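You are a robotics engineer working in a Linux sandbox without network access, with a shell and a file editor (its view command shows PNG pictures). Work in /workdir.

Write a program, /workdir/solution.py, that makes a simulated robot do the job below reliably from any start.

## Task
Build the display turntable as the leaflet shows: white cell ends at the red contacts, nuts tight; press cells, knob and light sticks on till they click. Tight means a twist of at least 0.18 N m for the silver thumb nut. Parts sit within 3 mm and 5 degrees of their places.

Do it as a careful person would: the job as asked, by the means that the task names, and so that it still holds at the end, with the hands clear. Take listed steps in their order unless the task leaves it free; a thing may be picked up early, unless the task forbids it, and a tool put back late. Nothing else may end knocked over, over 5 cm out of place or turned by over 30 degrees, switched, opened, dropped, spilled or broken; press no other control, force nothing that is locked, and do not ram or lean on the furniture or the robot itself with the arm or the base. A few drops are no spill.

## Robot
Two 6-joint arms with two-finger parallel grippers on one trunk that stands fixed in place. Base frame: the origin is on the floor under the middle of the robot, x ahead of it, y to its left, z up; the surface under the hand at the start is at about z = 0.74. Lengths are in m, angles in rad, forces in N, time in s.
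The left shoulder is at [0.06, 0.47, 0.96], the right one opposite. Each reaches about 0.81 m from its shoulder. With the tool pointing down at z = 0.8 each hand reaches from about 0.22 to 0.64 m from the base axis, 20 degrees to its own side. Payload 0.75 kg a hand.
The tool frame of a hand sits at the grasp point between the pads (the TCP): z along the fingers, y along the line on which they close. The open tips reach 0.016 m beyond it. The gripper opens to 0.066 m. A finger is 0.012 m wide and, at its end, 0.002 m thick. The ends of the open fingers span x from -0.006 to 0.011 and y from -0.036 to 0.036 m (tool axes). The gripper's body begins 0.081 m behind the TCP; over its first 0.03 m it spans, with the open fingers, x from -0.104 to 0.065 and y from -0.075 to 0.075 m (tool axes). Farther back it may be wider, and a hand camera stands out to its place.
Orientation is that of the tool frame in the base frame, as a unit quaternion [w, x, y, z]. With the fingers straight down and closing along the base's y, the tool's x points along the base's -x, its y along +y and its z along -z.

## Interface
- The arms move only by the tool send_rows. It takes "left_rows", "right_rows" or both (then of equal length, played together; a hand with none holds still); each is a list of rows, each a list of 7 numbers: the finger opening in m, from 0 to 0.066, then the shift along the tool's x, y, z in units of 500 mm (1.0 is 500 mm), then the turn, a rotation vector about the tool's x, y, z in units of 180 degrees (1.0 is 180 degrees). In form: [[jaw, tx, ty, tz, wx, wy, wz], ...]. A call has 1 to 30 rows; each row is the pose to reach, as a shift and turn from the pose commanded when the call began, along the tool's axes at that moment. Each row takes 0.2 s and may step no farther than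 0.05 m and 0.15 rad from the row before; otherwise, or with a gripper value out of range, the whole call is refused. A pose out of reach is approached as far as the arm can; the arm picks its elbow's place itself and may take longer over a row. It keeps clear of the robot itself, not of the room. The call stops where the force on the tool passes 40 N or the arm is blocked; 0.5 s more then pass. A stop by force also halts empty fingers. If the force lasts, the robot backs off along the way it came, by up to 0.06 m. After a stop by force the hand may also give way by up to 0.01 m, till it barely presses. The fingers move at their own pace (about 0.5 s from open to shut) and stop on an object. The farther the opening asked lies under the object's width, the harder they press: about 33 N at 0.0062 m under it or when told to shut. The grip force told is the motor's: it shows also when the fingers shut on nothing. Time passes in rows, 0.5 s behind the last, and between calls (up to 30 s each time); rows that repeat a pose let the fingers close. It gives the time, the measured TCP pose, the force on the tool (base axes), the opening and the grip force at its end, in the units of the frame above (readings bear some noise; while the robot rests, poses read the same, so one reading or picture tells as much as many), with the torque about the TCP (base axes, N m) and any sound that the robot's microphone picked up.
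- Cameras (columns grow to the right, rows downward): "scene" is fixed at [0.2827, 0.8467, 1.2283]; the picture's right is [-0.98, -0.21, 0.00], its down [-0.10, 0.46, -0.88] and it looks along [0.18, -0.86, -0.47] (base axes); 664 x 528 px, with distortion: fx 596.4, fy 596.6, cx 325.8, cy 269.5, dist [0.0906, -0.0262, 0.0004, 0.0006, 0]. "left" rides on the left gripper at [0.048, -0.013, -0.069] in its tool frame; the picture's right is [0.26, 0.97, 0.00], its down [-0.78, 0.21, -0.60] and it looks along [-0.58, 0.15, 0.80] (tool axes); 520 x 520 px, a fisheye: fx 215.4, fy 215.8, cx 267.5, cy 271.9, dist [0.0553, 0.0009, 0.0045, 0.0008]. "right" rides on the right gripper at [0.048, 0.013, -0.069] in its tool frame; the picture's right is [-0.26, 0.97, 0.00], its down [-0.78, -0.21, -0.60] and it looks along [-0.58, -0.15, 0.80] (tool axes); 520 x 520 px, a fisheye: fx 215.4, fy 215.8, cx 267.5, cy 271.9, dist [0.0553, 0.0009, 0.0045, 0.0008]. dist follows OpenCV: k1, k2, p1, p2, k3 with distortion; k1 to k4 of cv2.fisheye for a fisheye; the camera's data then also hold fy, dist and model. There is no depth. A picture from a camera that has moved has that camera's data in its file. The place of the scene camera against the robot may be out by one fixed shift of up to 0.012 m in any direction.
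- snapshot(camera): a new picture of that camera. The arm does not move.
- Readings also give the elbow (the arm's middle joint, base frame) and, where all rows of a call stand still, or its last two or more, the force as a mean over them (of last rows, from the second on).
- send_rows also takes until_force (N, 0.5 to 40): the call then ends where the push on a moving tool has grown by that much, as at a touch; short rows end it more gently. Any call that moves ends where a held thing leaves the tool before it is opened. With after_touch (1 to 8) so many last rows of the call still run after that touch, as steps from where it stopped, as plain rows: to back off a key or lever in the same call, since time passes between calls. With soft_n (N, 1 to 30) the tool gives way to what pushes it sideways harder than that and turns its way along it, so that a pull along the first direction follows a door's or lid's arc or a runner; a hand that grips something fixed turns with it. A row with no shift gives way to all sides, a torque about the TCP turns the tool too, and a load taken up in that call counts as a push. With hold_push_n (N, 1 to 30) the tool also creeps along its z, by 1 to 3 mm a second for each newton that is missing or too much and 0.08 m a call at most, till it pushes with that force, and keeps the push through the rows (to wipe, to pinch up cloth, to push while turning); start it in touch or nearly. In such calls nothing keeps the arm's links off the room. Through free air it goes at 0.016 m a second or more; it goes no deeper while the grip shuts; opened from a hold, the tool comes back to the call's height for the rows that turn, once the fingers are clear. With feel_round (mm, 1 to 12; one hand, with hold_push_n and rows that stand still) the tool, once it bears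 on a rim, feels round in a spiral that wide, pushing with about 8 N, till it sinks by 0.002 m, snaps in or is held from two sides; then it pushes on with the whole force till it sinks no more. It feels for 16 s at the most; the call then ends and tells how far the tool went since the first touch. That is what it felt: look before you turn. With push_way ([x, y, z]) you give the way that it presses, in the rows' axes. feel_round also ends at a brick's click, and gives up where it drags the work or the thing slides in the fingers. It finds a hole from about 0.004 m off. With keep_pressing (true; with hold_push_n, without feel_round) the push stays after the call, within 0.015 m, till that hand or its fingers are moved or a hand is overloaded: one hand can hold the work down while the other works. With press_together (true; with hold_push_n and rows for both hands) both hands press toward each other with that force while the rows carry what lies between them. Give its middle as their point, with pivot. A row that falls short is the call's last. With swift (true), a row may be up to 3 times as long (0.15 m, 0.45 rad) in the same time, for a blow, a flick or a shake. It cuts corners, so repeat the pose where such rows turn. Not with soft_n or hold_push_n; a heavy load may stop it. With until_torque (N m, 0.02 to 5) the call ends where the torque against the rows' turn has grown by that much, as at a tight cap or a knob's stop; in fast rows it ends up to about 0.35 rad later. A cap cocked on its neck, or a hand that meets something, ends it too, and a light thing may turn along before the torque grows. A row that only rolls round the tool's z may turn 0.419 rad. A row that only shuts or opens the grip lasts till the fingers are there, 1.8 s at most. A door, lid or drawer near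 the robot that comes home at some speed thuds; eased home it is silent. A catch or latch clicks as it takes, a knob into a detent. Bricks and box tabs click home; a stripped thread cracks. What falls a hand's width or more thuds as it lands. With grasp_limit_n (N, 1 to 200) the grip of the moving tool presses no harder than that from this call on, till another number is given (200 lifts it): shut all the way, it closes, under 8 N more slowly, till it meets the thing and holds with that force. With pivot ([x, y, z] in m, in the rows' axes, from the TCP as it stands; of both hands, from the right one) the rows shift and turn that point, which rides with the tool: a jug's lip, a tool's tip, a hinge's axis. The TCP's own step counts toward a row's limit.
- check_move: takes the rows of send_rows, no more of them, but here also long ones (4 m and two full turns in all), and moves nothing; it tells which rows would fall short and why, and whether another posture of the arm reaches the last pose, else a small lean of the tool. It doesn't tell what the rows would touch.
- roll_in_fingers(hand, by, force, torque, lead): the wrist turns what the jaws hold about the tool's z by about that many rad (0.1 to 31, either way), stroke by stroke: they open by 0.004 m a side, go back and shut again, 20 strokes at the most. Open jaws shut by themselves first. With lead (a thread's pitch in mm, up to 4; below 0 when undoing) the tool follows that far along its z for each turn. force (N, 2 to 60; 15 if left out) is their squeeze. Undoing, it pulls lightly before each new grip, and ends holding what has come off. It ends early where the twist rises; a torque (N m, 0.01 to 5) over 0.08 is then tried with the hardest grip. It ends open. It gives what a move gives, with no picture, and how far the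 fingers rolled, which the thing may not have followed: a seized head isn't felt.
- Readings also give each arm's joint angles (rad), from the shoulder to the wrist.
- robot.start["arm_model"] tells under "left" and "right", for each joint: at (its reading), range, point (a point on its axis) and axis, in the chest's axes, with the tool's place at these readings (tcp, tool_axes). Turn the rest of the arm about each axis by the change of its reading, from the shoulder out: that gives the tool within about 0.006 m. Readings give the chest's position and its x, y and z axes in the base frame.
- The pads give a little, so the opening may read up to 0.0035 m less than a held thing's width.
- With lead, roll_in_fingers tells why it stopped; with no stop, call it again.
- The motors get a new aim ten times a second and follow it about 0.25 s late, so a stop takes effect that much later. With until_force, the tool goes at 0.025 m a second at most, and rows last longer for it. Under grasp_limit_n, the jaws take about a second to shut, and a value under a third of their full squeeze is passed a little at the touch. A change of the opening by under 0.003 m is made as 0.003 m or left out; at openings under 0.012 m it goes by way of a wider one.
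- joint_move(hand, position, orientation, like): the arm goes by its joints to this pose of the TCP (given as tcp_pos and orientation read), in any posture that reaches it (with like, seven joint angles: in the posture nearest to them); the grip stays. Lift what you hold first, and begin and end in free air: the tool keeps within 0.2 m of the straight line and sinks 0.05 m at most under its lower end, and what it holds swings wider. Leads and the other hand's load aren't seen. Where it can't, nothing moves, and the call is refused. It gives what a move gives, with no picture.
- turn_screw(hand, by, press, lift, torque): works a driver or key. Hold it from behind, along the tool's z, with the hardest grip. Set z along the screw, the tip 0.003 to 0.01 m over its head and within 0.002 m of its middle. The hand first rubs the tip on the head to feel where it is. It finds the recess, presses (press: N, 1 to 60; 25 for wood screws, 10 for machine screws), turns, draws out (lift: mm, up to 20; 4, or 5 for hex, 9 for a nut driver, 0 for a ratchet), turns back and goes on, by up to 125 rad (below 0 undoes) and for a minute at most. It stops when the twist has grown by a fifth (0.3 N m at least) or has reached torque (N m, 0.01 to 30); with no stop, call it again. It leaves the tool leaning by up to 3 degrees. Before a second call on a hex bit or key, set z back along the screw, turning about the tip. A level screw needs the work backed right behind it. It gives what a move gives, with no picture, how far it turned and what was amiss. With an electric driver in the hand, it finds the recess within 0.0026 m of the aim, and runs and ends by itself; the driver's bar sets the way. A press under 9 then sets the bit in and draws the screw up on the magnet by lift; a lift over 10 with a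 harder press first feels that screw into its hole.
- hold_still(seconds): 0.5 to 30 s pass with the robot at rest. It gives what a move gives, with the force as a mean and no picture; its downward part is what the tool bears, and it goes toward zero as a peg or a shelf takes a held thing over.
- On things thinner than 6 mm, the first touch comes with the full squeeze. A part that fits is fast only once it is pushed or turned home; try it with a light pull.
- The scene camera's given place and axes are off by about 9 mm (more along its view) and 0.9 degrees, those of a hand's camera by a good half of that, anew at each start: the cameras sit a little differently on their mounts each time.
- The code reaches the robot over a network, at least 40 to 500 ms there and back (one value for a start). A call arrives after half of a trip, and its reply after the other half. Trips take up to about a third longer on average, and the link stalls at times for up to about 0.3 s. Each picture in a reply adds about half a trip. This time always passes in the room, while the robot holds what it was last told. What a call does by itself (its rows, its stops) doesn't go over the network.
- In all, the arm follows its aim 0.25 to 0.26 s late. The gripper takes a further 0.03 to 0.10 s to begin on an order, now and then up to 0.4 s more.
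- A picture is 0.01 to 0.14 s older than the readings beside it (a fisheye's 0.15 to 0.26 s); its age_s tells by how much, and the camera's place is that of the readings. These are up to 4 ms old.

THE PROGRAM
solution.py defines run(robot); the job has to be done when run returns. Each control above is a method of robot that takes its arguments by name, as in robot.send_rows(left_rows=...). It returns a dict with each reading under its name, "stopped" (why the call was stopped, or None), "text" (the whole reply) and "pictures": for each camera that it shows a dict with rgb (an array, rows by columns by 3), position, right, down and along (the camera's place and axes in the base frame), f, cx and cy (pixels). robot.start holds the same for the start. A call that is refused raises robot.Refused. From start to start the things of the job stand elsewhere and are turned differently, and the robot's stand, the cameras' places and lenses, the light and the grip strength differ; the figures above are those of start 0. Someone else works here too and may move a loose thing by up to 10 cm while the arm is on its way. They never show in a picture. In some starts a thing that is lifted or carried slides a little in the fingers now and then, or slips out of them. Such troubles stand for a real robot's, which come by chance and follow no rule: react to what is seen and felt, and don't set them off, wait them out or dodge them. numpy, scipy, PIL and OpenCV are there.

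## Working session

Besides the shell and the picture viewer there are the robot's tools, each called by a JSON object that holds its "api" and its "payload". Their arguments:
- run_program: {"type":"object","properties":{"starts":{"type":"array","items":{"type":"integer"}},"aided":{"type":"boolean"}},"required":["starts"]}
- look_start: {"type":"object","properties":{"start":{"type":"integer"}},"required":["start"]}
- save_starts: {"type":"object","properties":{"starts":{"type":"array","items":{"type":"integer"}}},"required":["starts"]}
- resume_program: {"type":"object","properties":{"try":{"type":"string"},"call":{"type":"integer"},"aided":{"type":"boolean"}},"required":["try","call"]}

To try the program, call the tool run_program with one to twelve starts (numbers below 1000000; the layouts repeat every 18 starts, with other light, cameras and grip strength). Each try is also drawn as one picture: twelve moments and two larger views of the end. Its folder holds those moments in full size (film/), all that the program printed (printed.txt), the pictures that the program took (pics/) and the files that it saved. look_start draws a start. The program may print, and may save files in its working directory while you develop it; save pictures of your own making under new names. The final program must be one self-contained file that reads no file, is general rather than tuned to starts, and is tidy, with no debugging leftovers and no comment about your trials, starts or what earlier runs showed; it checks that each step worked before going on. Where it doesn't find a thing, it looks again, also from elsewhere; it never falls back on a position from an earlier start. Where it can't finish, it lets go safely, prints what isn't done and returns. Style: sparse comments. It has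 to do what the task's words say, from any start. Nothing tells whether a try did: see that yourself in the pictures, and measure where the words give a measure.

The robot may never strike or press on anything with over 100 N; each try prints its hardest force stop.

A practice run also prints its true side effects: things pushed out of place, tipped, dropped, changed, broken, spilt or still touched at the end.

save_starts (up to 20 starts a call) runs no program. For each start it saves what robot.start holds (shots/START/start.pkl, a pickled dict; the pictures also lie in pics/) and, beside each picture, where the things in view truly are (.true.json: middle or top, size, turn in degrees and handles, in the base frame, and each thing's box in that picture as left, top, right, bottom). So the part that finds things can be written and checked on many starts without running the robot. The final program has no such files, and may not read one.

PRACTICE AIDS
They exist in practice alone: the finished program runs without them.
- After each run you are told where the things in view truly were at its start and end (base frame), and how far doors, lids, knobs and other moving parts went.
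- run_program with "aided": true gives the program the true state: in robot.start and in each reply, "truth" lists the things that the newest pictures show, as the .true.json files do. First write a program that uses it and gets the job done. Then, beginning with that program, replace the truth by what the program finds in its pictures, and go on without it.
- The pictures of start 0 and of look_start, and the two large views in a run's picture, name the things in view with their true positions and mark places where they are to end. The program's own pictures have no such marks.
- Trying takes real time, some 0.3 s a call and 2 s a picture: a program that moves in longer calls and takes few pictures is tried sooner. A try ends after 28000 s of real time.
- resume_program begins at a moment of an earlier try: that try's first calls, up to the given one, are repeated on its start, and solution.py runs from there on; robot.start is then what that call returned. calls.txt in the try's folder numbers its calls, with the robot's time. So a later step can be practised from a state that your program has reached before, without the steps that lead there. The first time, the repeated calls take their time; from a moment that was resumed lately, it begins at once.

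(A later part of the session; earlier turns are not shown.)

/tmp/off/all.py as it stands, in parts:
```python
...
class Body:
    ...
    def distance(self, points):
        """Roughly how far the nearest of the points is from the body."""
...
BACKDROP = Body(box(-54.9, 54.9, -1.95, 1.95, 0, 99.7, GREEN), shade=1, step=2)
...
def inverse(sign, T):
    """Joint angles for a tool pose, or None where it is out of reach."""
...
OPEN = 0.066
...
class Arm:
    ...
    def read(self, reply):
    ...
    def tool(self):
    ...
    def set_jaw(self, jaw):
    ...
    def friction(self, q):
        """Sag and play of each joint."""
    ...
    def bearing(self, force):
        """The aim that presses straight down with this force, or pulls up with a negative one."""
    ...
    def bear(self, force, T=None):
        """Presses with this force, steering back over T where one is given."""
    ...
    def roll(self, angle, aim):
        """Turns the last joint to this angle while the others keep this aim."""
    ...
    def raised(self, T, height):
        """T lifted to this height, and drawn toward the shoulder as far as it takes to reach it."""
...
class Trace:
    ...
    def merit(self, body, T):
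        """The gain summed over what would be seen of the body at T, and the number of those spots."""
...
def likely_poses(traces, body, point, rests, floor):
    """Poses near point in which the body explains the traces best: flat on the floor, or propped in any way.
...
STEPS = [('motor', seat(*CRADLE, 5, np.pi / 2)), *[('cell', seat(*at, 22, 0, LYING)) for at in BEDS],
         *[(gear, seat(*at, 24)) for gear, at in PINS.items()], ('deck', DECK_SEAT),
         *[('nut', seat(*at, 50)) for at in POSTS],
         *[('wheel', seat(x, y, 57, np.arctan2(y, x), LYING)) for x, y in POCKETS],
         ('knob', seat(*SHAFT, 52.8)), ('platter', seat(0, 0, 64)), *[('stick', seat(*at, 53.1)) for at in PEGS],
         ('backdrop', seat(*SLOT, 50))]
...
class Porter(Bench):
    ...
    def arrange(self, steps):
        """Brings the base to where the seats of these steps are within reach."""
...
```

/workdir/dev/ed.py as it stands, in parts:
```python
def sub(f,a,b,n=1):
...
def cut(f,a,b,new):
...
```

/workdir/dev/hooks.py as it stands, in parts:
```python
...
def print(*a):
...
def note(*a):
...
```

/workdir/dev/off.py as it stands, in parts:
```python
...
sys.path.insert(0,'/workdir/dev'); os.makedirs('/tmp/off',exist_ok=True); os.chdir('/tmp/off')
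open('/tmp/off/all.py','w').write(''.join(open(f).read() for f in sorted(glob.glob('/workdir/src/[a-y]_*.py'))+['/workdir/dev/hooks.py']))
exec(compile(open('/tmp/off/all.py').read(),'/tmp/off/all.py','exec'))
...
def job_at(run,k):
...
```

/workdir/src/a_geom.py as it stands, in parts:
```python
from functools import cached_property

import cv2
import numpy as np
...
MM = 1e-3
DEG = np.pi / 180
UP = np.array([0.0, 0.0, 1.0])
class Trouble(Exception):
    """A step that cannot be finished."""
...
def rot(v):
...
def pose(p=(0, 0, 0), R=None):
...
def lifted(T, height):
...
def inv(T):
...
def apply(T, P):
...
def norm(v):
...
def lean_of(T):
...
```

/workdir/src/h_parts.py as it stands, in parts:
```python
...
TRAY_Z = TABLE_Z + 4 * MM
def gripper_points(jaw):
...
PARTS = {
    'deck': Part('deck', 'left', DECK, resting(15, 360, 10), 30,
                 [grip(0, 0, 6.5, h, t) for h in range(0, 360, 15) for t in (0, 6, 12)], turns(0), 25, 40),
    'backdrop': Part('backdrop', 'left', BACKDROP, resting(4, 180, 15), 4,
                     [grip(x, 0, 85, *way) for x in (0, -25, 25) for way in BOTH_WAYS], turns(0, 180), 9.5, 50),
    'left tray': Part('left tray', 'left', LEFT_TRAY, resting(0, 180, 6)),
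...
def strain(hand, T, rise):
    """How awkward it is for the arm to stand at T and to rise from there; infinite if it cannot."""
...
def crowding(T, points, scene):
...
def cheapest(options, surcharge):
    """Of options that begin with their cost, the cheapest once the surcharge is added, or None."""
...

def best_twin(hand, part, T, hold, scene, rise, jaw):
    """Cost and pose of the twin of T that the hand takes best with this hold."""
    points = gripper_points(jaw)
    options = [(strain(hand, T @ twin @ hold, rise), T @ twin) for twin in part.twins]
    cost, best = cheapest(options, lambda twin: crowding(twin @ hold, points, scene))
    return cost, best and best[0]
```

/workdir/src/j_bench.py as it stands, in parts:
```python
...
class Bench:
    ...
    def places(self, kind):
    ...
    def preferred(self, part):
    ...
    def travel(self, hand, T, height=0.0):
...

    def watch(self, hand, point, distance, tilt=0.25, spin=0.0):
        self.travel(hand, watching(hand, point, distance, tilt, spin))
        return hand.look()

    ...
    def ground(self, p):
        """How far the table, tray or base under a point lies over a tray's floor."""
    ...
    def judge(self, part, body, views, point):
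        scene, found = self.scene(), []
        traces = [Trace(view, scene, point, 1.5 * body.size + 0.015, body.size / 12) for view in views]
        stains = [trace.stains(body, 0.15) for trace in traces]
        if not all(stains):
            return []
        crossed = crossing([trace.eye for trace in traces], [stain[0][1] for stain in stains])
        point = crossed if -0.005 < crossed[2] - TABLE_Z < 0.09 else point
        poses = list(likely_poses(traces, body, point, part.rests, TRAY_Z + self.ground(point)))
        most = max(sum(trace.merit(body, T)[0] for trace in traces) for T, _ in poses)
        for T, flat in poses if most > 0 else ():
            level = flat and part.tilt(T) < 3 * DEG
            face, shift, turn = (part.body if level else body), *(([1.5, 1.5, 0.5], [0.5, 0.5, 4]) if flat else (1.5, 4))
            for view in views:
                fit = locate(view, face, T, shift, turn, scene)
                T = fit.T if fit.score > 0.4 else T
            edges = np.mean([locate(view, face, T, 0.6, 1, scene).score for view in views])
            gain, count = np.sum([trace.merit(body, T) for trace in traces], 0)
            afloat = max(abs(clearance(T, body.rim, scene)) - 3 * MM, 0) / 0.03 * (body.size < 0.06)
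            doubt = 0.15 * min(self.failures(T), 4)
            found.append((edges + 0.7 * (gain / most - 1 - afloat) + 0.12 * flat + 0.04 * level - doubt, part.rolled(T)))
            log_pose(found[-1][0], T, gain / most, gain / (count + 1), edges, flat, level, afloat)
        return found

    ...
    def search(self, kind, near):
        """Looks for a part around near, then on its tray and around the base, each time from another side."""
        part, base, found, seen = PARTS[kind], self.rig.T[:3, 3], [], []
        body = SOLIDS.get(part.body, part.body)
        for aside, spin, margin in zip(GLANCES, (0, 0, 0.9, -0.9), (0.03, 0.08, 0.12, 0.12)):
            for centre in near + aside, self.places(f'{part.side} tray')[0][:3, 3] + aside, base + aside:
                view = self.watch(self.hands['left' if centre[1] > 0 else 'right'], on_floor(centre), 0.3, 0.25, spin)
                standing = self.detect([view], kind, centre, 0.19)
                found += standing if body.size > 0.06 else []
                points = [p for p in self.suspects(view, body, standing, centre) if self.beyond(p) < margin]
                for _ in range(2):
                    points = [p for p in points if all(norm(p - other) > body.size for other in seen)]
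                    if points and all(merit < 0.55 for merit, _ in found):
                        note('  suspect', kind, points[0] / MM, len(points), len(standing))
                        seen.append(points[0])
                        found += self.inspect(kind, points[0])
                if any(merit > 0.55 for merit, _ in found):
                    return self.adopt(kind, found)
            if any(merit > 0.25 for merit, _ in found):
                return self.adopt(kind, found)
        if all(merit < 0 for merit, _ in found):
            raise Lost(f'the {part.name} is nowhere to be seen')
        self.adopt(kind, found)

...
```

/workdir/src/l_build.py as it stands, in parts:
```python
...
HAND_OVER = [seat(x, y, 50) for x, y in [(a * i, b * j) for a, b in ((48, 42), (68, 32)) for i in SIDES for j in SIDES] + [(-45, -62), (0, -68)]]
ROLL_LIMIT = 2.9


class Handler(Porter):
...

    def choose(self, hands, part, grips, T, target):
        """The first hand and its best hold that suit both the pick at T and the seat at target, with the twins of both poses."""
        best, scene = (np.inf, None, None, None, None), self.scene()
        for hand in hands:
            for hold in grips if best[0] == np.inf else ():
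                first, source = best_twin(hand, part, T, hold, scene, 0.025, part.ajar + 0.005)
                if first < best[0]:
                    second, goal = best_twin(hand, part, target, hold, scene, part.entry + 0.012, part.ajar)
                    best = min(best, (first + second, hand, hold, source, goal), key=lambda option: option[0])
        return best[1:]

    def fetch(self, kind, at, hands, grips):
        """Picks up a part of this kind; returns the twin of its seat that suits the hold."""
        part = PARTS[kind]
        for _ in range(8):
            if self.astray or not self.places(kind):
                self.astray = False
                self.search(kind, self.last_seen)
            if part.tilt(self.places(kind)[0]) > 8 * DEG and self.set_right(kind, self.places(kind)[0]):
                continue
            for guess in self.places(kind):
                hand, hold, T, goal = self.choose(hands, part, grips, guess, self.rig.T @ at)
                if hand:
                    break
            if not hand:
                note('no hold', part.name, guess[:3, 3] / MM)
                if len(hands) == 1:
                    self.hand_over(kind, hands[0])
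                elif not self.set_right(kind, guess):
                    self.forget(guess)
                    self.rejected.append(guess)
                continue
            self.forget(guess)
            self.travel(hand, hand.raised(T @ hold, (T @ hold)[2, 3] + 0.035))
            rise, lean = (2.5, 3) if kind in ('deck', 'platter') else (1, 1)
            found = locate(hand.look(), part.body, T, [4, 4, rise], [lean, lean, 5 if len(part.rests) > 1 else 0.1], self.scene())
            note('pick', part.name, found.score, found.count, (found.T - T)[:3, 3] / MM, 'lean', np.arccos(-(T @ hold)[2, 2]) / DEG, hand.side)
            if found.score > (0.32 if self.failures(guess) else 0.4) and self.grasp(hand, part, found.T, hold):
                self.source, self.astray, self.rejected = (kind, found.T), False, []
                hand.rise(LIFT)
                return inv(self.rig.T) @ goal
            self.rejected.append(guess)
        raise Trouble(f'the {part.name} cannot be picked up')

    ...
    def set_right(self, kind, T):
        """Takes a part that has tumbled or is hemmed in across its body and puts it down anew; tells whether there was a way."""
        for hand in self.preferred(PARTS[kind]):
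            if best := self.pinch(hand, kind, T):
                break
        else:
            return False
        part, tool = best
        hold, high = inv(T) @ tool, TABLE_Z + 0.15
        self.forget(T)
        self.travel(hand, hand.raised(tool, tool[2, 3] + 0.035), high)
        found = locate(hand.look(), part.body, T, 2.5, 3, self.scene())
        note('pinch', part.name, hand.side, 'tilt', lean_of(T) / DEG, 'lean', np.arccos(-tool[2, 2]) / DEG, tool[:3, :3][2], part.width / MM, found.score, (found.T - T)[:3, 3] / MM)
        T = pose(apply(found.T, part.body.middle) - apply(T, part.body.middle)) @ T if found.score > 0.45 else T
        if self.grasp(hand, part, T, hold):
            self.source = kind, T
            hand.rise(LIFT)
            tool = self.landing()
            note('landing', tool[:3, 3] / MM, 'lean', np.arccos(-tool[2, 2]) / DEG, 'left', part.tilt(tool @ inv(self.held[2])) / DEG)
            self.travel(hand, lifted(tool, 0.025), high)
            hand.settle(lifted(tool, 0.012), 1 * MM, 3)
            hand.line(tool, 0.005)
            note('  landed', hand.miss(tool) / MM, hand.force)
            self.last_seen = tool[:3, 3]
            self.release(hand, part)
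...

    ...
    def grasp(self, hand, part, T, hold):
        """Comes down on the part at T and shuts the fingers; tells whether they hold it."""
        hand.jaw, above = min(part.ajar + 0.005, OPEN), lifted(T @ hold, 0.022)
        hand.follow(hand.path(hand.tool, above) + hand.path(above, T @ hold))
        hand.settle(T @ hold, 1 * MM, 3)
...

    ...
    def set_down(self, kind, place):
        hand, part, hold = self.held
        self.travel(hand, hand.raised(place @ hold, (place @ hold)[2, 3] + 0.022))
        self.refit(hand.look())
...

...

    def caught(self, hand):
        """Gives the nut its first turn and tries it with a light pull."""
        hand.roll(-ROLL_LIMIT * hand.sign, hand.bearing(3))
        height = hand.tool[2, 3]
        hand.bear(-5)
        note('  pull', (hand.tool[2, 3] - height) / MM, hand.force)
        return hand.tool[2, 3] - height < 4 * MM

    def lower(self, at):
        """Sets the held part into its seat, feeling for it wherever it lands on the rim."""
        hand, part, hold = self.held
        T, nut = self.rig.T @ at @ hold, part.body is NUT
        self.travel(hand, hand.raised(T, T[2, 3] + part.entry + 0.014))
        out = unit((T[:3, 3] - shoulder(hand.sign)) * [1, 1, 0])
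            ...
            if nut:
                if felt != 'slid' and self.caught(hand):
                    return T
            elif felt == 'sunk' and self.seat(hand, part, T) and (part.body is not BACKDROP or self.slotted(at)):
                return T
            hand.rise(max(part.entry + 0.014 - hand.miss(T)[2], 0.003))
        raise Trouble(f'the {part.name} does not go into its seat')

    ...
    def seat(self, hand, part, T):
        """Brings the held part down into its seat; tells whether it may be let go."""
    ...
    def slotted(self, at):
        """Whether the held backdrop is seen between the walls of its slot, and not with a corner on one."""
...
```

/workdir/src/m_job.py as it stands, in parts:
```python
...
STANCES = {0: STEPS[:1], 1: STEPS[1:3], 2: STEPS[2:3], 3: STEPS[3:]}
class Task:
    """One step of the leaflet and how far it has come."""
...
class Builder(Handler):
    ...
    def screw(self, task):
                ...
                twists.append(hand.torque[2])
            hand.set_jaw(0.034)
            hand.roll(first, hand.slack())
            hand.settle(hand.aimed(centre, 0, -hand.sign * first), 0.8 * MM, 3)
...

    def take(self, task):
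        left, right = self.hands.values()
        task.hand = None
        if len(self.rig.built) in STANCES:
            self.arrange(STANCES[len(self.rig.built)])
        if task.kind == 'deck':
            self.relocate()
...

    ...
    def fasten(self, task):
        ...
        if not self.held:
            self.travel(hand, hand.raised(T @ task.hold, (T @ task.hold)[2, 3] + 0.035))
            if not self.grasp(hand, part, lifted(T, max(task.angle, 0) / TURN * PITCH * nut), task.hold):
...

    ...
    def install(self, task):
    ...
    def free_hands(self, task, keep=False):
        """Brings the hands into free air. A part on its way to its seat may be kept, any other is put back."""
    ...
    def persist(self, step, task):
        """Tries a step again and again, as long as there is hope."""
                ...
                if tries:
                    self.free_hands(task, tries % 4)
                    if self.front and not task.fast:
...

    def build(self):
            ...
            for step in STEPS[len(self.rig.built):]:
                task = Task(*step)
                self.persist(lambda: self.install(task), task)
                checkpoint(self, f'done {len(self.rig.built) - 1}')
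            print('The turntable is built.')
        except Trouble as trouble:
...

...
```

```bash
cd /workdir/dev; python3 - <<'E'
from ed import *
cut('l_build.py',"    def caught(self, hand):","    def lower",'''    def caught(self, hand):
        """Tries the held nut with a pull that is just clear of the arm's own friction."""
        height = hand.tool[2, 3]
        for force in (5, 8, 11):
            hand.bear(-force)
            note('  pull', (hand.tool[2, 3] - height) / MM, hand.force)
            if hand.tool[2, 3] - height > 4.5 * MM or hand.force[2] < -8.3:
                break
        return hand.tool[2, 3] - height < 4.5 * MM

''')
sub('l_build.py','''            if nut:
                if felt != 'slid' and self.caught(hand):
                    return T
            elif felt == 'sunk' and self.seat(hand, part, T) and (part.body is not BACKDROP or self.slotted(at)):
''','''            if nut and felt != 'slid':
                hand.roll(-ROLL_LIMIT * hand.sign, hand.bearing(3))
                if self.caught(hand):
                    return T
            elif felt == 'sunk' and self.seat(hand, part, T) and (part.body is not BACKDROP or self.slotted(at)):
''')
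sub('m_job.py','''            hand.set_jaw(0.034)
''','''            if norm((hand.tool[:3, 3] - centre)[:2]) > 6 * MM and not self.caught(hand):
                task.hold = None
                raise Trouble('the nut is not on its post')
            hand.set_jaw(0.034)
''')
# search
sub('j_bench.py',"if any(merit > 0.25 for merit, _ in found):","if any(merit > 0.35 for merit, _ in found):")
sub('j_bench.py',"if all(merit < 0 for merit, _ in found):","if all(merit < 0.22 for merit, _ in found):")
sub('j_bench.py','''        poses = list(likely_poses(traces, body, point, part.rests, TRAY_Z + self.ground(point)))
        most = max(sum(trace.merit(body, T)[0] for trace in traces) for T, _ in poses)
''','''        taken = [apply(at, body.centroid) for other, at in scene if other is part.body]
        poses = [(T, flat) for T, flat in likely_poses(traces, body, point, part.rests, TRAY_Z + self.ground(point))
                 if all(norm(apply(T, body.centroid) - p) > 0.9 * min(body.size, 0.02) for p in taken)]
        most = max([0] + [sum(trace.merit(body, T)[0] for trace in traces) for T, _ in poses])
''')
# arrange
sub('m_job.py','''                task = Task(*step)
                self.persist(lambda: self.install(task), task)
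''','''                task = Task(*step)
                self.persist(self.prepare, task)
                self.persist(lambda: self.install(task), task)
''')
sub('m_job.py','''    def take(self, task):
        left, right = self.hands.values()
        task.hand = None
        if len(self.rig.built) in STANCES:
            self.arrange(STANCES[len(self.rig.built)])
''','''    def prepare(self):
        if len(self.rig.built) in STANCES:
            self.arrange(STANCES[len(self.rig.built)])

    def take(self, task):
        left, right = self.hands.values()
        task.hand = None
''')
sub('m_job.py',"self.free_hands(task, tries % 4)","self.free_hands(task, tries % 4 or task.kind == 'backdrop')")
# backdrop skews
cut('l_build.py',"    def choose(self","    def fetch",'''    def choose(self, hands, part, grips, T, target):
        """The first hand and its best hold that suit both the pick at T and the seat at target, with the twins of both poses.

        A backdrop that is out of an upright hand's reach is taken askew, and swings into line as it leaves its rack."""
        best, scene = (np.inf, None, None, None, None, None), self.scene()
        for hand, skew in product(hands, SKEWS if part.body is BACKDROP else SKEWS[:1]):
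            for hold in grips if best[0] == np.inf else ():
                first, source = best_twin(hand, part, T, skew @ hold, scene, 0.025, part.ajar + 0.005)
                if first < best[0]:
                    second, goal = best_twin(hand, part, target, hold, scene, part.entry + 0.012, part.ajar)
                    best = min(best, (first + second, hand, hold, skew, source, goal), key=lambda option: option[0])
        return best[1:]

''')
sub('l_build.py',"hand, hold, T, goal = self.choose(","hand, hold, skew, T, goal = self.choose(")
sub('l_build.py','''            self.travel(hand, hand.raised(T @ hold, (T @ hold)[2, 3] + 0.035))
            rise, lean''','''            self.hover(hand, T @ skew @ hold, 0.035)
            rise, lean''')
sub('l_build.py',"self.grasp(hand, part, found.T, hold):\n                self.source, self.astray, self.rejected = (kind, found.T), False, []","self.grasp(hand, part, found.T @ skew, hold):\n                self.source, self.astray, self.rejected = (kind, found.T @ skew), False, []")
sub('l_build.py',"np.arccos(-(T @ hold)[2, 2]) / DEG, hand.side)","np.arccos(-(T @ hold)[2, 2]) / DEG, 'skew', lean_of(skew) / DEG, hand.side)")
sub('l_build.py',"self.travel(hand, hand.raised(tool, tool[2, 3] + 0.035), high)","self.hover(hand, tool, 0.035, high)")
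sub('l_build.py',"self.travel(hand, hand.raised(place @ hold, (place @ hold)[2, 3] + 0.022))","self.hover(hand, place @ hold, 0.022)")
sub('l_build.py',"self.travel(hand, hand.raised(T, T[2, 3] + part.entry + 0.014))","self.hover(hand, T, part.entry + 0.014)")
sub('m_job.py',"self.travel(hand, hand.raised(T @ task.hold, (T @ task.hold)[2, 3] + 0.035))","self.hover(hand, T @ task.hold, 0.035)")
sub('j_bench.py','''    def watch(self, hand''','''    def hover(self, hand, T, gap, height=0.0):
        self.travel(hand, hand.raised(T, T[2, 3] + gap), height)

    def watch(self, hand''')
sub('l_build.py',"ROLL_LIMIT = 2.9\n","SKEWS = [pose([0, 0, 0.05], rot([a * DEG, 0, 0])) @ pose([0, 0, -0.05]) for a in (0, 4.5, 9, 13)]\nROLL_LIMIT = 2.9\n")
sub('a_geom.py',"from functools import cached_property\n","from functools import cached_property\nfrom itertools import product\n")
sub('l_build.py','''        hand.jaw, above = min(part.ajar + 0.005, OPEN), lifted(T @ hold, 0.022)
''','''        above = lifted(T @ hold, 0.022)
        hand.set_jaw(part.ajar + 0.005)
''')
cut('h_parts.py',"def best_twin",None,'''def best_twin(hand, part, T, hold, scene, rise, jaw):
    """Cost and pose of the twin of T that the hand takes best with this hold. The backdrop is given a wide berth."""
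    points = gripper_points(jaw)
    swept = np.vstack([points, gripper_points(OPEN) - 0.035 * UP])

    def hindrance(twin):
        gaps = [body.distance(apply(inv(at) @ twin @ hold, swept)) for body, at in scene if body is BACKDROP and body is not part.body]
        return crowding(twin @ hold, points, scene) + sum((max(0.016 - gap, 0) / 0.012) ** 2 for gap in gaps)

    cost, best = cheapest([(strain(hand, T @ twin @ hold, rise), T @ twin) for twin in part.twins], hindrance)
    return cost, best and best[0]
''')
s=open('hooks.py').read().replace("[3000]","[2500]"); open('hooks.py','w').write(s)
E
python3 - <<'E'
from off import *
import re
for run in '052_start41','052_start37','052_start51','052_start46','052_start38','052_start42':
    N=open(f'/workdir/runs/{run}/notes.txt').read(); ks=[int(x) for x in re.findall(r'== (\d+) t=\d+ done 1[678]',N)]; out=[]
    for k,(kind,at) in zip(ks,STEPS[17:]):
        job=job_at(run,k); part=PARTS[kind]; T=job.places(kind)[0]; t=time.time()
        hand,hold,skew,S,goal=job.choose(job.preferred(part),part,part.grips,T,job.rig.T@at)
        B=job.places('backdrop')[0]
        out.append(f"{kind} {hand.side[0]} lean {np.arccos(-hold[2,2])/DEG:.0f} x {hold[0,3]/MM:.0f} skew {lean_of(skew)/DEG:.0f} gap {BACKDROP.distance(apply(inv(B)@S@skew@hold,gripper_points(part.ajar+.005)))/MM:.0f} q2 {inverse(hand.sign,S@skew@hold)[2]:.2f} {time.time()-t:.1f}s |")
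    print(run[4:],*out)
E
```

```text
start41 stick l lean 12 x -0 skew 0 gap 10 q2 0.84 0.1s | stick l lean 32 x -4 skew 0 gap 13 q2 0.82 0.0s | backdrop l lean 12 x -25 skew 9 gap 11 q2 0.71 0.1s |
start37 stick l lean 24 x -2 skew 0 gap 15 q2 0.82 0.1s | stick l lean 12 x -0 skew 0 gap 13 q2 0.90 0.1s | backdrop l lean 6 x -24 skew 5 gap 14 q2 0.66 0.1s |
start51 stick l lean 28 x -3 skew 0 gap 11 q2 0.85 0.1s | stick l lean 16 x -1 skew 0 gap 16 q2 0.97 0.1s | backdrop l lean 12 x -25 skew 5 gap 14 q2 0.60 0.1s |
start46 stick l lean 28 x -3 skew 0 gap 14 q2 0.84 0.1s | stick l lean 8 x 1 skew 0 gap 17 q2 0.87 0.1s | backdrop l lean 18 x -26 skew 0 gap 17 q2 0.62 0.1s |
start38 stick l lean 0 x 2 skew 0 gap 10 q2 0.93 0.2s | stick l lean 8 x 1 skew 0 gap 14 q2 1.42 0.1s | backdrop l lean 0 x -23 skew 0 gap 17 q2 1.18 0.1s |
start42 stick l lean 0 x 2 skew 0 gap 18 q2 1.01 0.1s | stick l lean 4 x 1 skew 0 gap 8 q2 0.79 0.1s | backdrop l lean 0 x -23 skew 0 gap 17 q2 0.88 0.1s |
```

```bash
cd /workdir; ls; ls dev | head -80; wc -l src/*.py; cat dev/mk.sh; cat dev/x6.py
```

```text
dev
pics
runs
shots
solution.py
src
start0
a_tmp.py
arm0.py
ba.py
ba_base.py
ba_deck.py
ba_parts.py
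base_g.pkl
cam.py
cs.py
deck_g.pkl
drops.py
ds.py
dz.py
ed.py
env.py
ev.py
finger_fit.py
fingers.pkl
hooks.py
ident.py
ins.py
insp.pkl
j_old.py
kin.py
kit0.py
leaf1.png
leaf2.png
lib0.py
lv.py
m1.png
m2.png
mk.sh
mkds.py
mont.py
mv.py
obs009.pkl
off.py
ortho.py
parts0.py
plot.py
pm.py
res.pkl
resume.txt
scenes0.png
scenes1.png
scenes2.png
show.py
sm.py
src_043
src_044
src_048
strip.py
t1.py
t10.py
t2.py
t3.py
t4.py
t5.py
t6.py
t7.py
t8.py
t9.py
tr.py
truths.py
x1.py
x10.py
x11.py
x12.py
x2.py
x3.py
x4.py
x5.py
x6.py
x7.py
x8.py
x9.py
    96 src/a_geom.py
   165 src/b_models.py
   182 src/c_vision.py
    44 src/d_hand.py
    45 src/e_kin.py
   207 src/f_arm.py
    66 src/g_hand.py
   123 src/g_spot.py
   113 src/g_trace.py
   182 src/h_parts.py
    57 src/i_rig.py
   282 src/j_bench.py
   115 src/k_haul.py
   321 src/l_build.py
   207 src/m_job.py
  2205 total
#!/bin/bash
# mk.sh script.py : solution.py = pieces + dev hooks + script
cd /workdir; cat src/[a-y]_*.py dev/hooks.py "$@" > solution.py; python3 -c "import ast;ast.parse(open('solution.py').read())"


def verdict(job):
    """dev: compares the truth with the seats"""
    seen = {}
    for hand in job.hands.values():
        if job.rig.T is not None and not job.held:
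            job.watch(hand, job.rig.T[:3, 3] + 0.05 * UP, 0.3); seen[hand.side] = PROXY[0].truth
    job.park(*job.hands.values())
    pickle.dump(seen, open('end.pkl', 'wb'))
    print('built', len(job.rig.built), 'backdrop', [t['tilt'] for tr in seen.values() for t in tr if 'backdrop' in t['name']])


def main(robot):
    job = Builder(PROXY[0])
    job.build()
    verdict(job)
```

```bash
cd /workdir; dev/mk.sh dev/x6.py; wc -l solution.py; cat src/l_build.py
```

```text
2464 solution.py


# ---------------------------------------------------------------- handling parts

LIFT = 0.03
PECKS = np.array([(-0.7, 0), (-1.5, 0), (-1.5, -1.3), (-1.5, 1.3), (-0.7, 0), (-2, -2.4), (-2, 2.4), (-3.5, 0), (-1.5, 0.6), (0.5, -0.6)]) * MM
WIGGLE = np.array([(0, 0, 50), (0, 0, -50), (0, 0, 0), (0.7, 0, 0), (0, 0.7, 0), (-0.7, 0, 0), (0, -0.7, 0), (0, 0, 0)]) * 1e-3
HAND_OVER = [seat(x, y, 50) for x, y in [(a * i, b * j) for a, b in ((48, 42), (68, 32)) for i in SIDES for j in SIDES] + [(-45, -62), (0, -68)]]
SKEWS = [pose([0, 0, 0.05], rot([a * DEG, 0, 0])) @ pose([0, 0, -0.05]) for a in (0, 4.5, 9, 13)]
ROLL_LIMIT = 2.9


class Handler(Porter):
    """Takes parts up, feels them into their seats and lets them go."""

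    def choose(self, hands, part, grips, T, target):
        """The first hand and its best hold that suit both the pick at T and the seat at target, with the twins of both poses.

        A backdrop that is out of an upright hand's reach is taken askew, and swings into line as it leaves its rack."""
        best, scene = (np.inf, None, None, None, None, None), self.scene()
        for hand, skew in product(hands, SKEWS if part.body is BACKDROP else SKEWS[:1]):
            for hold in grips if best[0] == np.inf else ():
                first, source = best_twin(hand, part, T, skew @ hold, scene, 0.025, part.ajar + 0.005)
                if first < best[0]:
                    second, goal = best_twin(hand, part, target, hold, scene, part.entry + 0.012, part.ajar)
                    best = min(best, (first + second, hand, hold, skew, source, goal), key=lambda option: option[0])
        return best[1:]

    def fetch(self, kind, at, hands, grips):
        """Picks up a part of this kind; returns the twin of its seat that suits the hold."""
        part = PARTS[kind]
        for _ in range(8):
            if self.astray or not self.places(kind):
                self.astray = False
                self.search(kind, self.last_seen)
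            if part.tilt(self.places(kind)[0]) > 8 * DEG and self.set_right(kind, self.places(kind)[0]):
                continue
            for guess in self.places(kind):
                hand, hold, skew, T, goal = self.choose(hands, part, grips, guess, self.rig.T @ at)
                if hand:
                    break
            if not hand:
                note('no hold', part.name, guess[:3, 3] / MM)
                if len(hands) == 1:
                    self.hand_over(kind, hands[0])
                elif not self.set_right(kind, guess):
                    self.forget(guess)
                    self.rejected.append(guess)
                continue
            self.forget(guess)
            self.hover(hand, T @ skew @ hold, 0.035)
            rise, lean = (2.5, 3) if kind in ('deck', 'platter') else (1, 1)
            found = locate(hand.look(), part.body, T, [4, 4, rise], [lean, lean, 5 if len(part.rests) > 1 else 0.1], self.scene())
            note('pick', part.name, found.score, found.count, (found.T - T)[:3, 3] / MM, 'lean', np.arccos(-(T @ hold)[2, 2]) / DEG, 'skew', lean_of(skew) / DEG, hand.side)
            if found.score > (0.32 if self.failures(guess) else 0.4) and self.grasp(hand, part, found.T @ skew, hold):
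                self.source, self.astray, self.rejected = (kind, found.T @ skew), False, []
                hand.rise(LIFT)
                return inv(self.rig.T) @ goal
            self.rejected.append(guess)
        raise Trouble(f'the {part.name} cannot be picked up')

    def pinch(self, hand, kind, T):
        """The kind of hold and the tool pose with which a tumbled part is best taken and turned, or None."""
        options, scene = [], [item for item in self.scene() if item[1] is not T]
        for part in TUMBLED.get(kind, ()):
            for frame in (T @ across for across in part.grips if abs((T @ across)[2, 1]) < 0.4):
                for R, back in ((leaning(frame[:3, 1], tilt), back) for tilt in LEANS for back in (0, 3.5)):
                    tool = pose(frame[:3, 3] - R @ (PINCH + back * MM * UP), R)
                    if headroom(tool) > 0 and (cost := 0.3 * strain(hand, tool, 0.03)) < np.inf:
                        options.append((cost + back / 3 + min(cost for cost, _ in landings(part, inv(T) @ tool)), part, tool))

        def hindrance(part, tool):
            points = gripper_points(min(part.ajar + 0.005, OPEN))
            return max(crowding(lifted(tool, height), points, [*scene, (part.body, T)]) for height in (0, 0.012, 0.03))

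        return cheapest(options, hindrance)[1]

    def landing(self):
        """The tool pose that puts the held part down on a flat, free place, as near to lying right as the wrist allows."""
        (hand, part, hold), scene = self.held, self.scene()
        lane = [np.array([self.front + x, y, -4 * MM]) for x in np.arange(0.08, 0.35, 0.05) for y in (self.gap[0] + 0.045, self.gap[1] - 0.045)]
        flats = [(p, (max(span(self.hands[part.side], pose(p)) - 0.54, 0) / 0.04) ** 2 + 2 * (p[2] < 0)) for p in self.flats + lane
                 if clearance(pose(p + (TRAY_Z + 0.025) * UP), np.zeros((1, 3)), scene) > 0.018 and self.ground(p) < p[2] + 0.5 * MM]
        options = [(cost + far + 0.3 * strain(hand, T, 0.03), T) for cost, tool in landings(part, hold)
                   for p, far in flats for twin in ROUND for T in [pose(p) @ twin @ tool]]
        points = np.vstack([gripper_points(part.ajar), apply(inv(hold), part.body.rim)])
        best = cheapest(options, lambda T: crowding(lifted(T, 4 * MM), points, scene))[1]
        if not best:
            raise Trouble(f'there is no room for the {part.name}')
        return best[0]

    def set_right(self, kind, T):
        """Takes a part that has tumbled or is hemmed in across its body and puts it down anew; tells whether there was a way."""
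        for hand in self.preferred(PARTS[kind]):
            if best := self.pinch(hand, kind, T):
                break
        else:
            return False
        part, tool = best
        hold, high = inv(T) @ tool, TABLE_Z + 0.15
        self.forget(T)
        self.hover(hand, tool, 0.035, high)
        found = locate(hand.look(), part.body, T, 2.5, 3, self.scene())
        note('pinch', part.name, hand.side, 'tilt', lean_of(T) / DEG, 'lean', np.arccos(-tool[2, 2]) / DEG, tool[:3, :3][2], part.width / MM, found.score, (found.T - T)[:3, 3] / MM)
        T = pose(apply(found.T, part.body.middle) - apply(T, part.body.middle)) @ T if found.score > 0.45 else T
        if self.grasp(hand, part, T, hold):
            self.source = kind, T
            hand.rise(LIFT)
            tool = self.landing()
            note('landing', tool[:3, 3] / MM, 'lean', np.arccos(-tool[2, 2]) / DEG, 'left', part.tilt(tool @ inv(self.held[2])) / DEG)
            self.travel(hand, lifted(tool, 0.025), high)
            hand.settle(lifted(tool, 0.012), 1 * MM, 3)
            hand.line(tool, 0.005)
            note('  landed', hand.miss(tool) / MM, hand.force)
            self.last_seen = tool[:3, 3]
            self.release(hand, part)
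        hand.rise(high - hand.tool[2, 3])
        return True

    def hand_over(self, kind, taker):
        """Puts a nut down on the deck, where this hand can take it from straight above."""
        giver = next(hand for hand in self.hands.values() if hand is not taker)
        at = min(HAND_OVER, key=lambda at: max(span(taker, self.rig.T @ at), span(giver, self.rig.T @ at) - 0.06))
        at = self.fetch(kind, at, [giver, taker], upright(4))
        self.set_down(kind, self.rig.T @ at)

    def grasp(self, hand, part, T, hold):
        """Comes down on the part at T and shuts the fingers; tells whether they hold it."""
        above = lifted(T @ hold, 0.022)
        hand.set_jaw(part.ajar + 0.005)
        hand.follow(hand.path(hand.tool, above) + hand.path(above, T @ hold))
        hand.settle(T @ hold, 1 * MM, 3)
        if norm(hand.miss(T @ hold)) < 7 * MM:
            hand.set_jaw(0)
        note('  gripped', hand.miss(T @ hold) / MM, hand.width / MM)
        if part.fills(hand.width):
            self.held = hand, part, squared(inv(T) @ hand.tool, hold)
        else:
            self.release(hand, part)
        return bool(self.held)

    def prop(self, hand):
        """Stands the backdrop's foot against one wall of its slot and tips it that way, as it would not stay upright between them."""
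        wall = hand.tool[:3, 1]
        p0 = hand.tool
        hand.rub([[*wall[:2] * 2.5 * MM, 0]], 0.5)
        p1 = hand.tool
        hand.bear(5)
        hand.relax()
        T = hand.tool @ pose([0, 1.7 * MM, 0])
        p2 = hand.tool
        hand.set_jaw(hand.width + 0.0033)
        p3 = hand.tool
        for _ in range(3):
            if wall @ hand.miss(T) < -0.7 * MM:
                hand.nudge(T)
        note('  prop', *[(inv(p0) @ p)[:3, 3] / MM for p in (p1, p2, p3, hand.tool)])

    def release(self, hand, part):
        hand.relax()
        if part.body is BACKDROP:
            self.prop(hand)
        hand.set_jaw(max(part.ajar, hand.width + 0.005))
        self.held = None
        hand.rise(0.025)
        hand.set_jaw(OPEN)

    def set_down(self, kind, place):
        hand, part, hold = self.held
        self.hover(hand, place @ hold, 0.022)
        self.refit(hand.look())
        T = place @ self.held[2]
        hand.settle(lifted(T, 0.016), 1 * MM, 3)
        hand.line(T, 0.005)
        self.sink(hand, part, T)
        self.release(hand, part)
        self.loose.insert(0, (kind, place))

    def refit(self, view):
        """Measures how the held part sits in the fingers."""
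        hand, part, hold = self.held
        if not part.fills(hand.width):
            raise Trouble(f'the {part.name} has slipped')
        pinch, scene = inv(hand.mount) @ pose(PINCH), staged(view, self.scene())
        pivots = (0, -4, 4, -8, 8) if part.tall else (0,)
        starts = [pinch @ pose(R=rot_y(pivot * DEG)) @ pose(-PINCH) @ inv(hold) for pivot in pivots]
        for shift, turn, least in (((2, 0.4, 1.2), (1, 3, 1), 0.47), ((4, 0.5, 5), (2, 9, 2), 0.4)):
            doubt = freedom(pinch, np.array(shift) * MM, np.array(turn) * DEG * [0.35 if part.tall else 1, 1, 1])
            found = max((view.fit_body(part.body, start, doubt, scene) for start in starts), key=lambda found: found.score)
            fitted = inv(hand.mount @ found.T)
            log_fit(view, part.body, found, self.scene())
            note('  in hand', found.score, found.count, (inv(fitted) - inv(hold))[:3, 3] / MM, rotvec(fitted[:3, :3].T @ hold[:3, :3]) / DEG)
            if found.score > least:
                self.held = hand, part, fitted
                return

    def sight(self, at):
        """Measures the held part and the base afresh; returns the tool pose that seats the part."""
        hand, part, _ = self.held
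        for _ in range(2):
            view = hand.look()
            self.refit(view)
            before = self.rig.T
            load = [(part.body, hand.tool @ inv(self.held[2]))]
            if part.body is DECK or self.rig.see(view, others=load) or self.rig.see(view, 8, 4, load):
                note('  base', LOG[-1]['score'], LOG[-1]['count'], (self.rig.T @ at - before @ at)[:3, 3] / MM)
                return self.rig.T @ at @ self.held[2]
            note('  BASE UNSEEN', LOG[-1]['score'])
            hand.rise(0.025)
        raise Trouble('the base has moved')

    def feel(self, hand, T, axes, line, entry):
        """Slides the part out and back over its seat, bearing lightly; tells whether it has sunk, stuck or slid."""
        way, rim, stalls, last = 1, 0, 0, np.inf
        for k in range(10):
            along, across, height = axes @ hand.miss(T)
            rim, stalls, last = max(rim, height), (stalls + 1) * (k > 1 and abs(along - last) < 0.25 * MM), along
            if height < max(entry - 3.3 * MM, rim - 1.6 * MM):
                return 'sunk'
            if stalls > 1:
                return 'stuck'
            if way < 0 and along < -2.2 * MM:
                break
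            way = -1 if along > 1.6 * MM else way
            step = np.array([way * (1.4 + 0.7 * stalls) * MM, np.clip(line - across, -MM, MM)]) * (k > 0)
            hand.rub([[*(step @ axes[:2, :2]), 0]], 2.5)
            note('    rub', axes @ hand.miss(T) / MM)
        return 'slid'

    def caught(self, hand):
        """Tries the held nut with a pull that is just clear of the arm's own friction."""
        height = hand.tool[2, 3]
        for force in (5, 8, 11):
            hand.bear(-force)
            note('  pull', (hand.tool[2, 3] - height) / MM, hand.force)
            if hand.tool[2, 3] - height > 4.5 * MM or hand.force[2] < -8.3:
                break
        return hand.tool[2, 3] - height < 4.5 * MM

    def lower(self, at):
        """Sets the held part into its seat, feeling for it wherever it lands on the rim."""
        hand, part, hold = self.held
        T, nut = self.rig.T @ at @ hold, part.body is NUT
        self.hover(hand, T, part.entry + 0.014)
        out = unit((T[:3, 3] - shoulder(hand.sign)) * [1, 1, 0])
        if part.body is BACKDROP:
            out = self.rig.T[:3, 1] * np.sign(self.rig.T[:3, 1] @ out)
        axes = np.array([out, np.cross(UP, out), UP])
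        for aside in PECKS:
            T = self.sight(at)
            aim = pose(T[:3, 3] + (aside - [1.3 * MM * nut, 0]) @ axes[:2], T[:3, :3])
            hand.line(lifted(aim, part.entry + 0.004))
            hand.settle(lifted(aim, part.entry + 0.004), 1.1 * MM, 2)
            over = axes @ hand.miss(T) / MM
            hand.line(lifted(aim, part.entry - 0.004), 0.004)
            note('  peck', over, axes @ hand.miss(T) / MM, hand.force[2])
            felt = self.feel(hand, T, axes, aside[1], part.entry)
            if nut and felt != 'slid':
                hand.roll(-ROLL_LIMIT * hand.sign, hand.bearing(3))
                if self.caught(hand):
                    return T
            elif felt == 'sunk' and self.seat(hand, part, T) and (part.body is not BACKDROP or self.slotted(at)):
                return T
            hand.rise(max(part.entry + 0.014 - hand.miss(T)[2], 0.003))
        raise Trouble(f'the {part.name} does not go into its seat')

    def sink(self, hand, part, T):
        """Lets the part down as its seat guides it; tells whether it got to T, or to where a catch takes it."""
        stalls = 0
        while hand.miss(T)[2] > 1 * MM:
            height = hand.miss(T)[2]
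            if height > 2.5 * MM:
                hand.line(lifted(hand.tool, -min(height, 6 * MM)), 0.005)
            for force in (4, 6, 8):
                if hand.miss(T)[2] > max(height - 2 * MM, 1 * MM):
                    hand.bear(force, T)
            note('    sink', hand.miss(T) / MM, hand.force[2])
            if hand.miss(T)[2] > height - 1 * MM:
                if hand.miss(T)[2] < (5.5 if part.click else 3) * MM:
                    break
                stalls += 1
                if stalls > 4 or part.tall:
                    return False
                hand.rub(WIGGLE * stalls, 4)
                note('  wiggle', hand.miss(T) / MM)
        return True

    def seat(self, hand, part, T):
        """Brings the held part down into its seat; tells whether it may be let go."""
        if not self.sink(hand, part, T):
            return False
        for force in range(9, part.click + 1, 4) or [6] * part.tall:
            if not hand.clicked:
                hand.bear(force, T)
                note('  push', force, hand.miss(T) / MM, hand.force)
        hand.relax()
        return hand.clicked or not (part.click and part.tall)

    def slotted(self, at):
        """Whether the held backdrop is seen between the walls of its slot, and not with a corner on one."""
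        self.sight(at)
        hand, _, hold = self.held
        T = inv(self.rig.T @ at) @ hand.tool @ inv(hold)
        note('  level', T[:3, 3] / MM, T[:3, 2] / DEG)
        return abs(T[1, 3]) < 2.5 * MM and abs(T[0, 2]) < 3 * DEG

    def press(self, hand, top):
        """Presses on a point with the fingertips, until there is a click."""
        R = hand.tool[:3, :3]
        T = pose(top - R @ TIP, R)
        hand.jaw = 0.008
        hand.line(lifted(T, 0.012))
        hand.settle(lifted(T, 0.01), 1 * MM, 2)
        hand.line(lifted(T, -0.002), 0.006)
        for force in (12, 18, 24, 30):
            if not hand.clicked and hand.miss(T)[2] > -5 * MM:
                hand.bear(force, T)
                note('  bear', force, hand.miss(T) / MM, hand.force)
        hand.relax()
        hand.rise(0.02)
        hand.set_jaw(OPEN)
```

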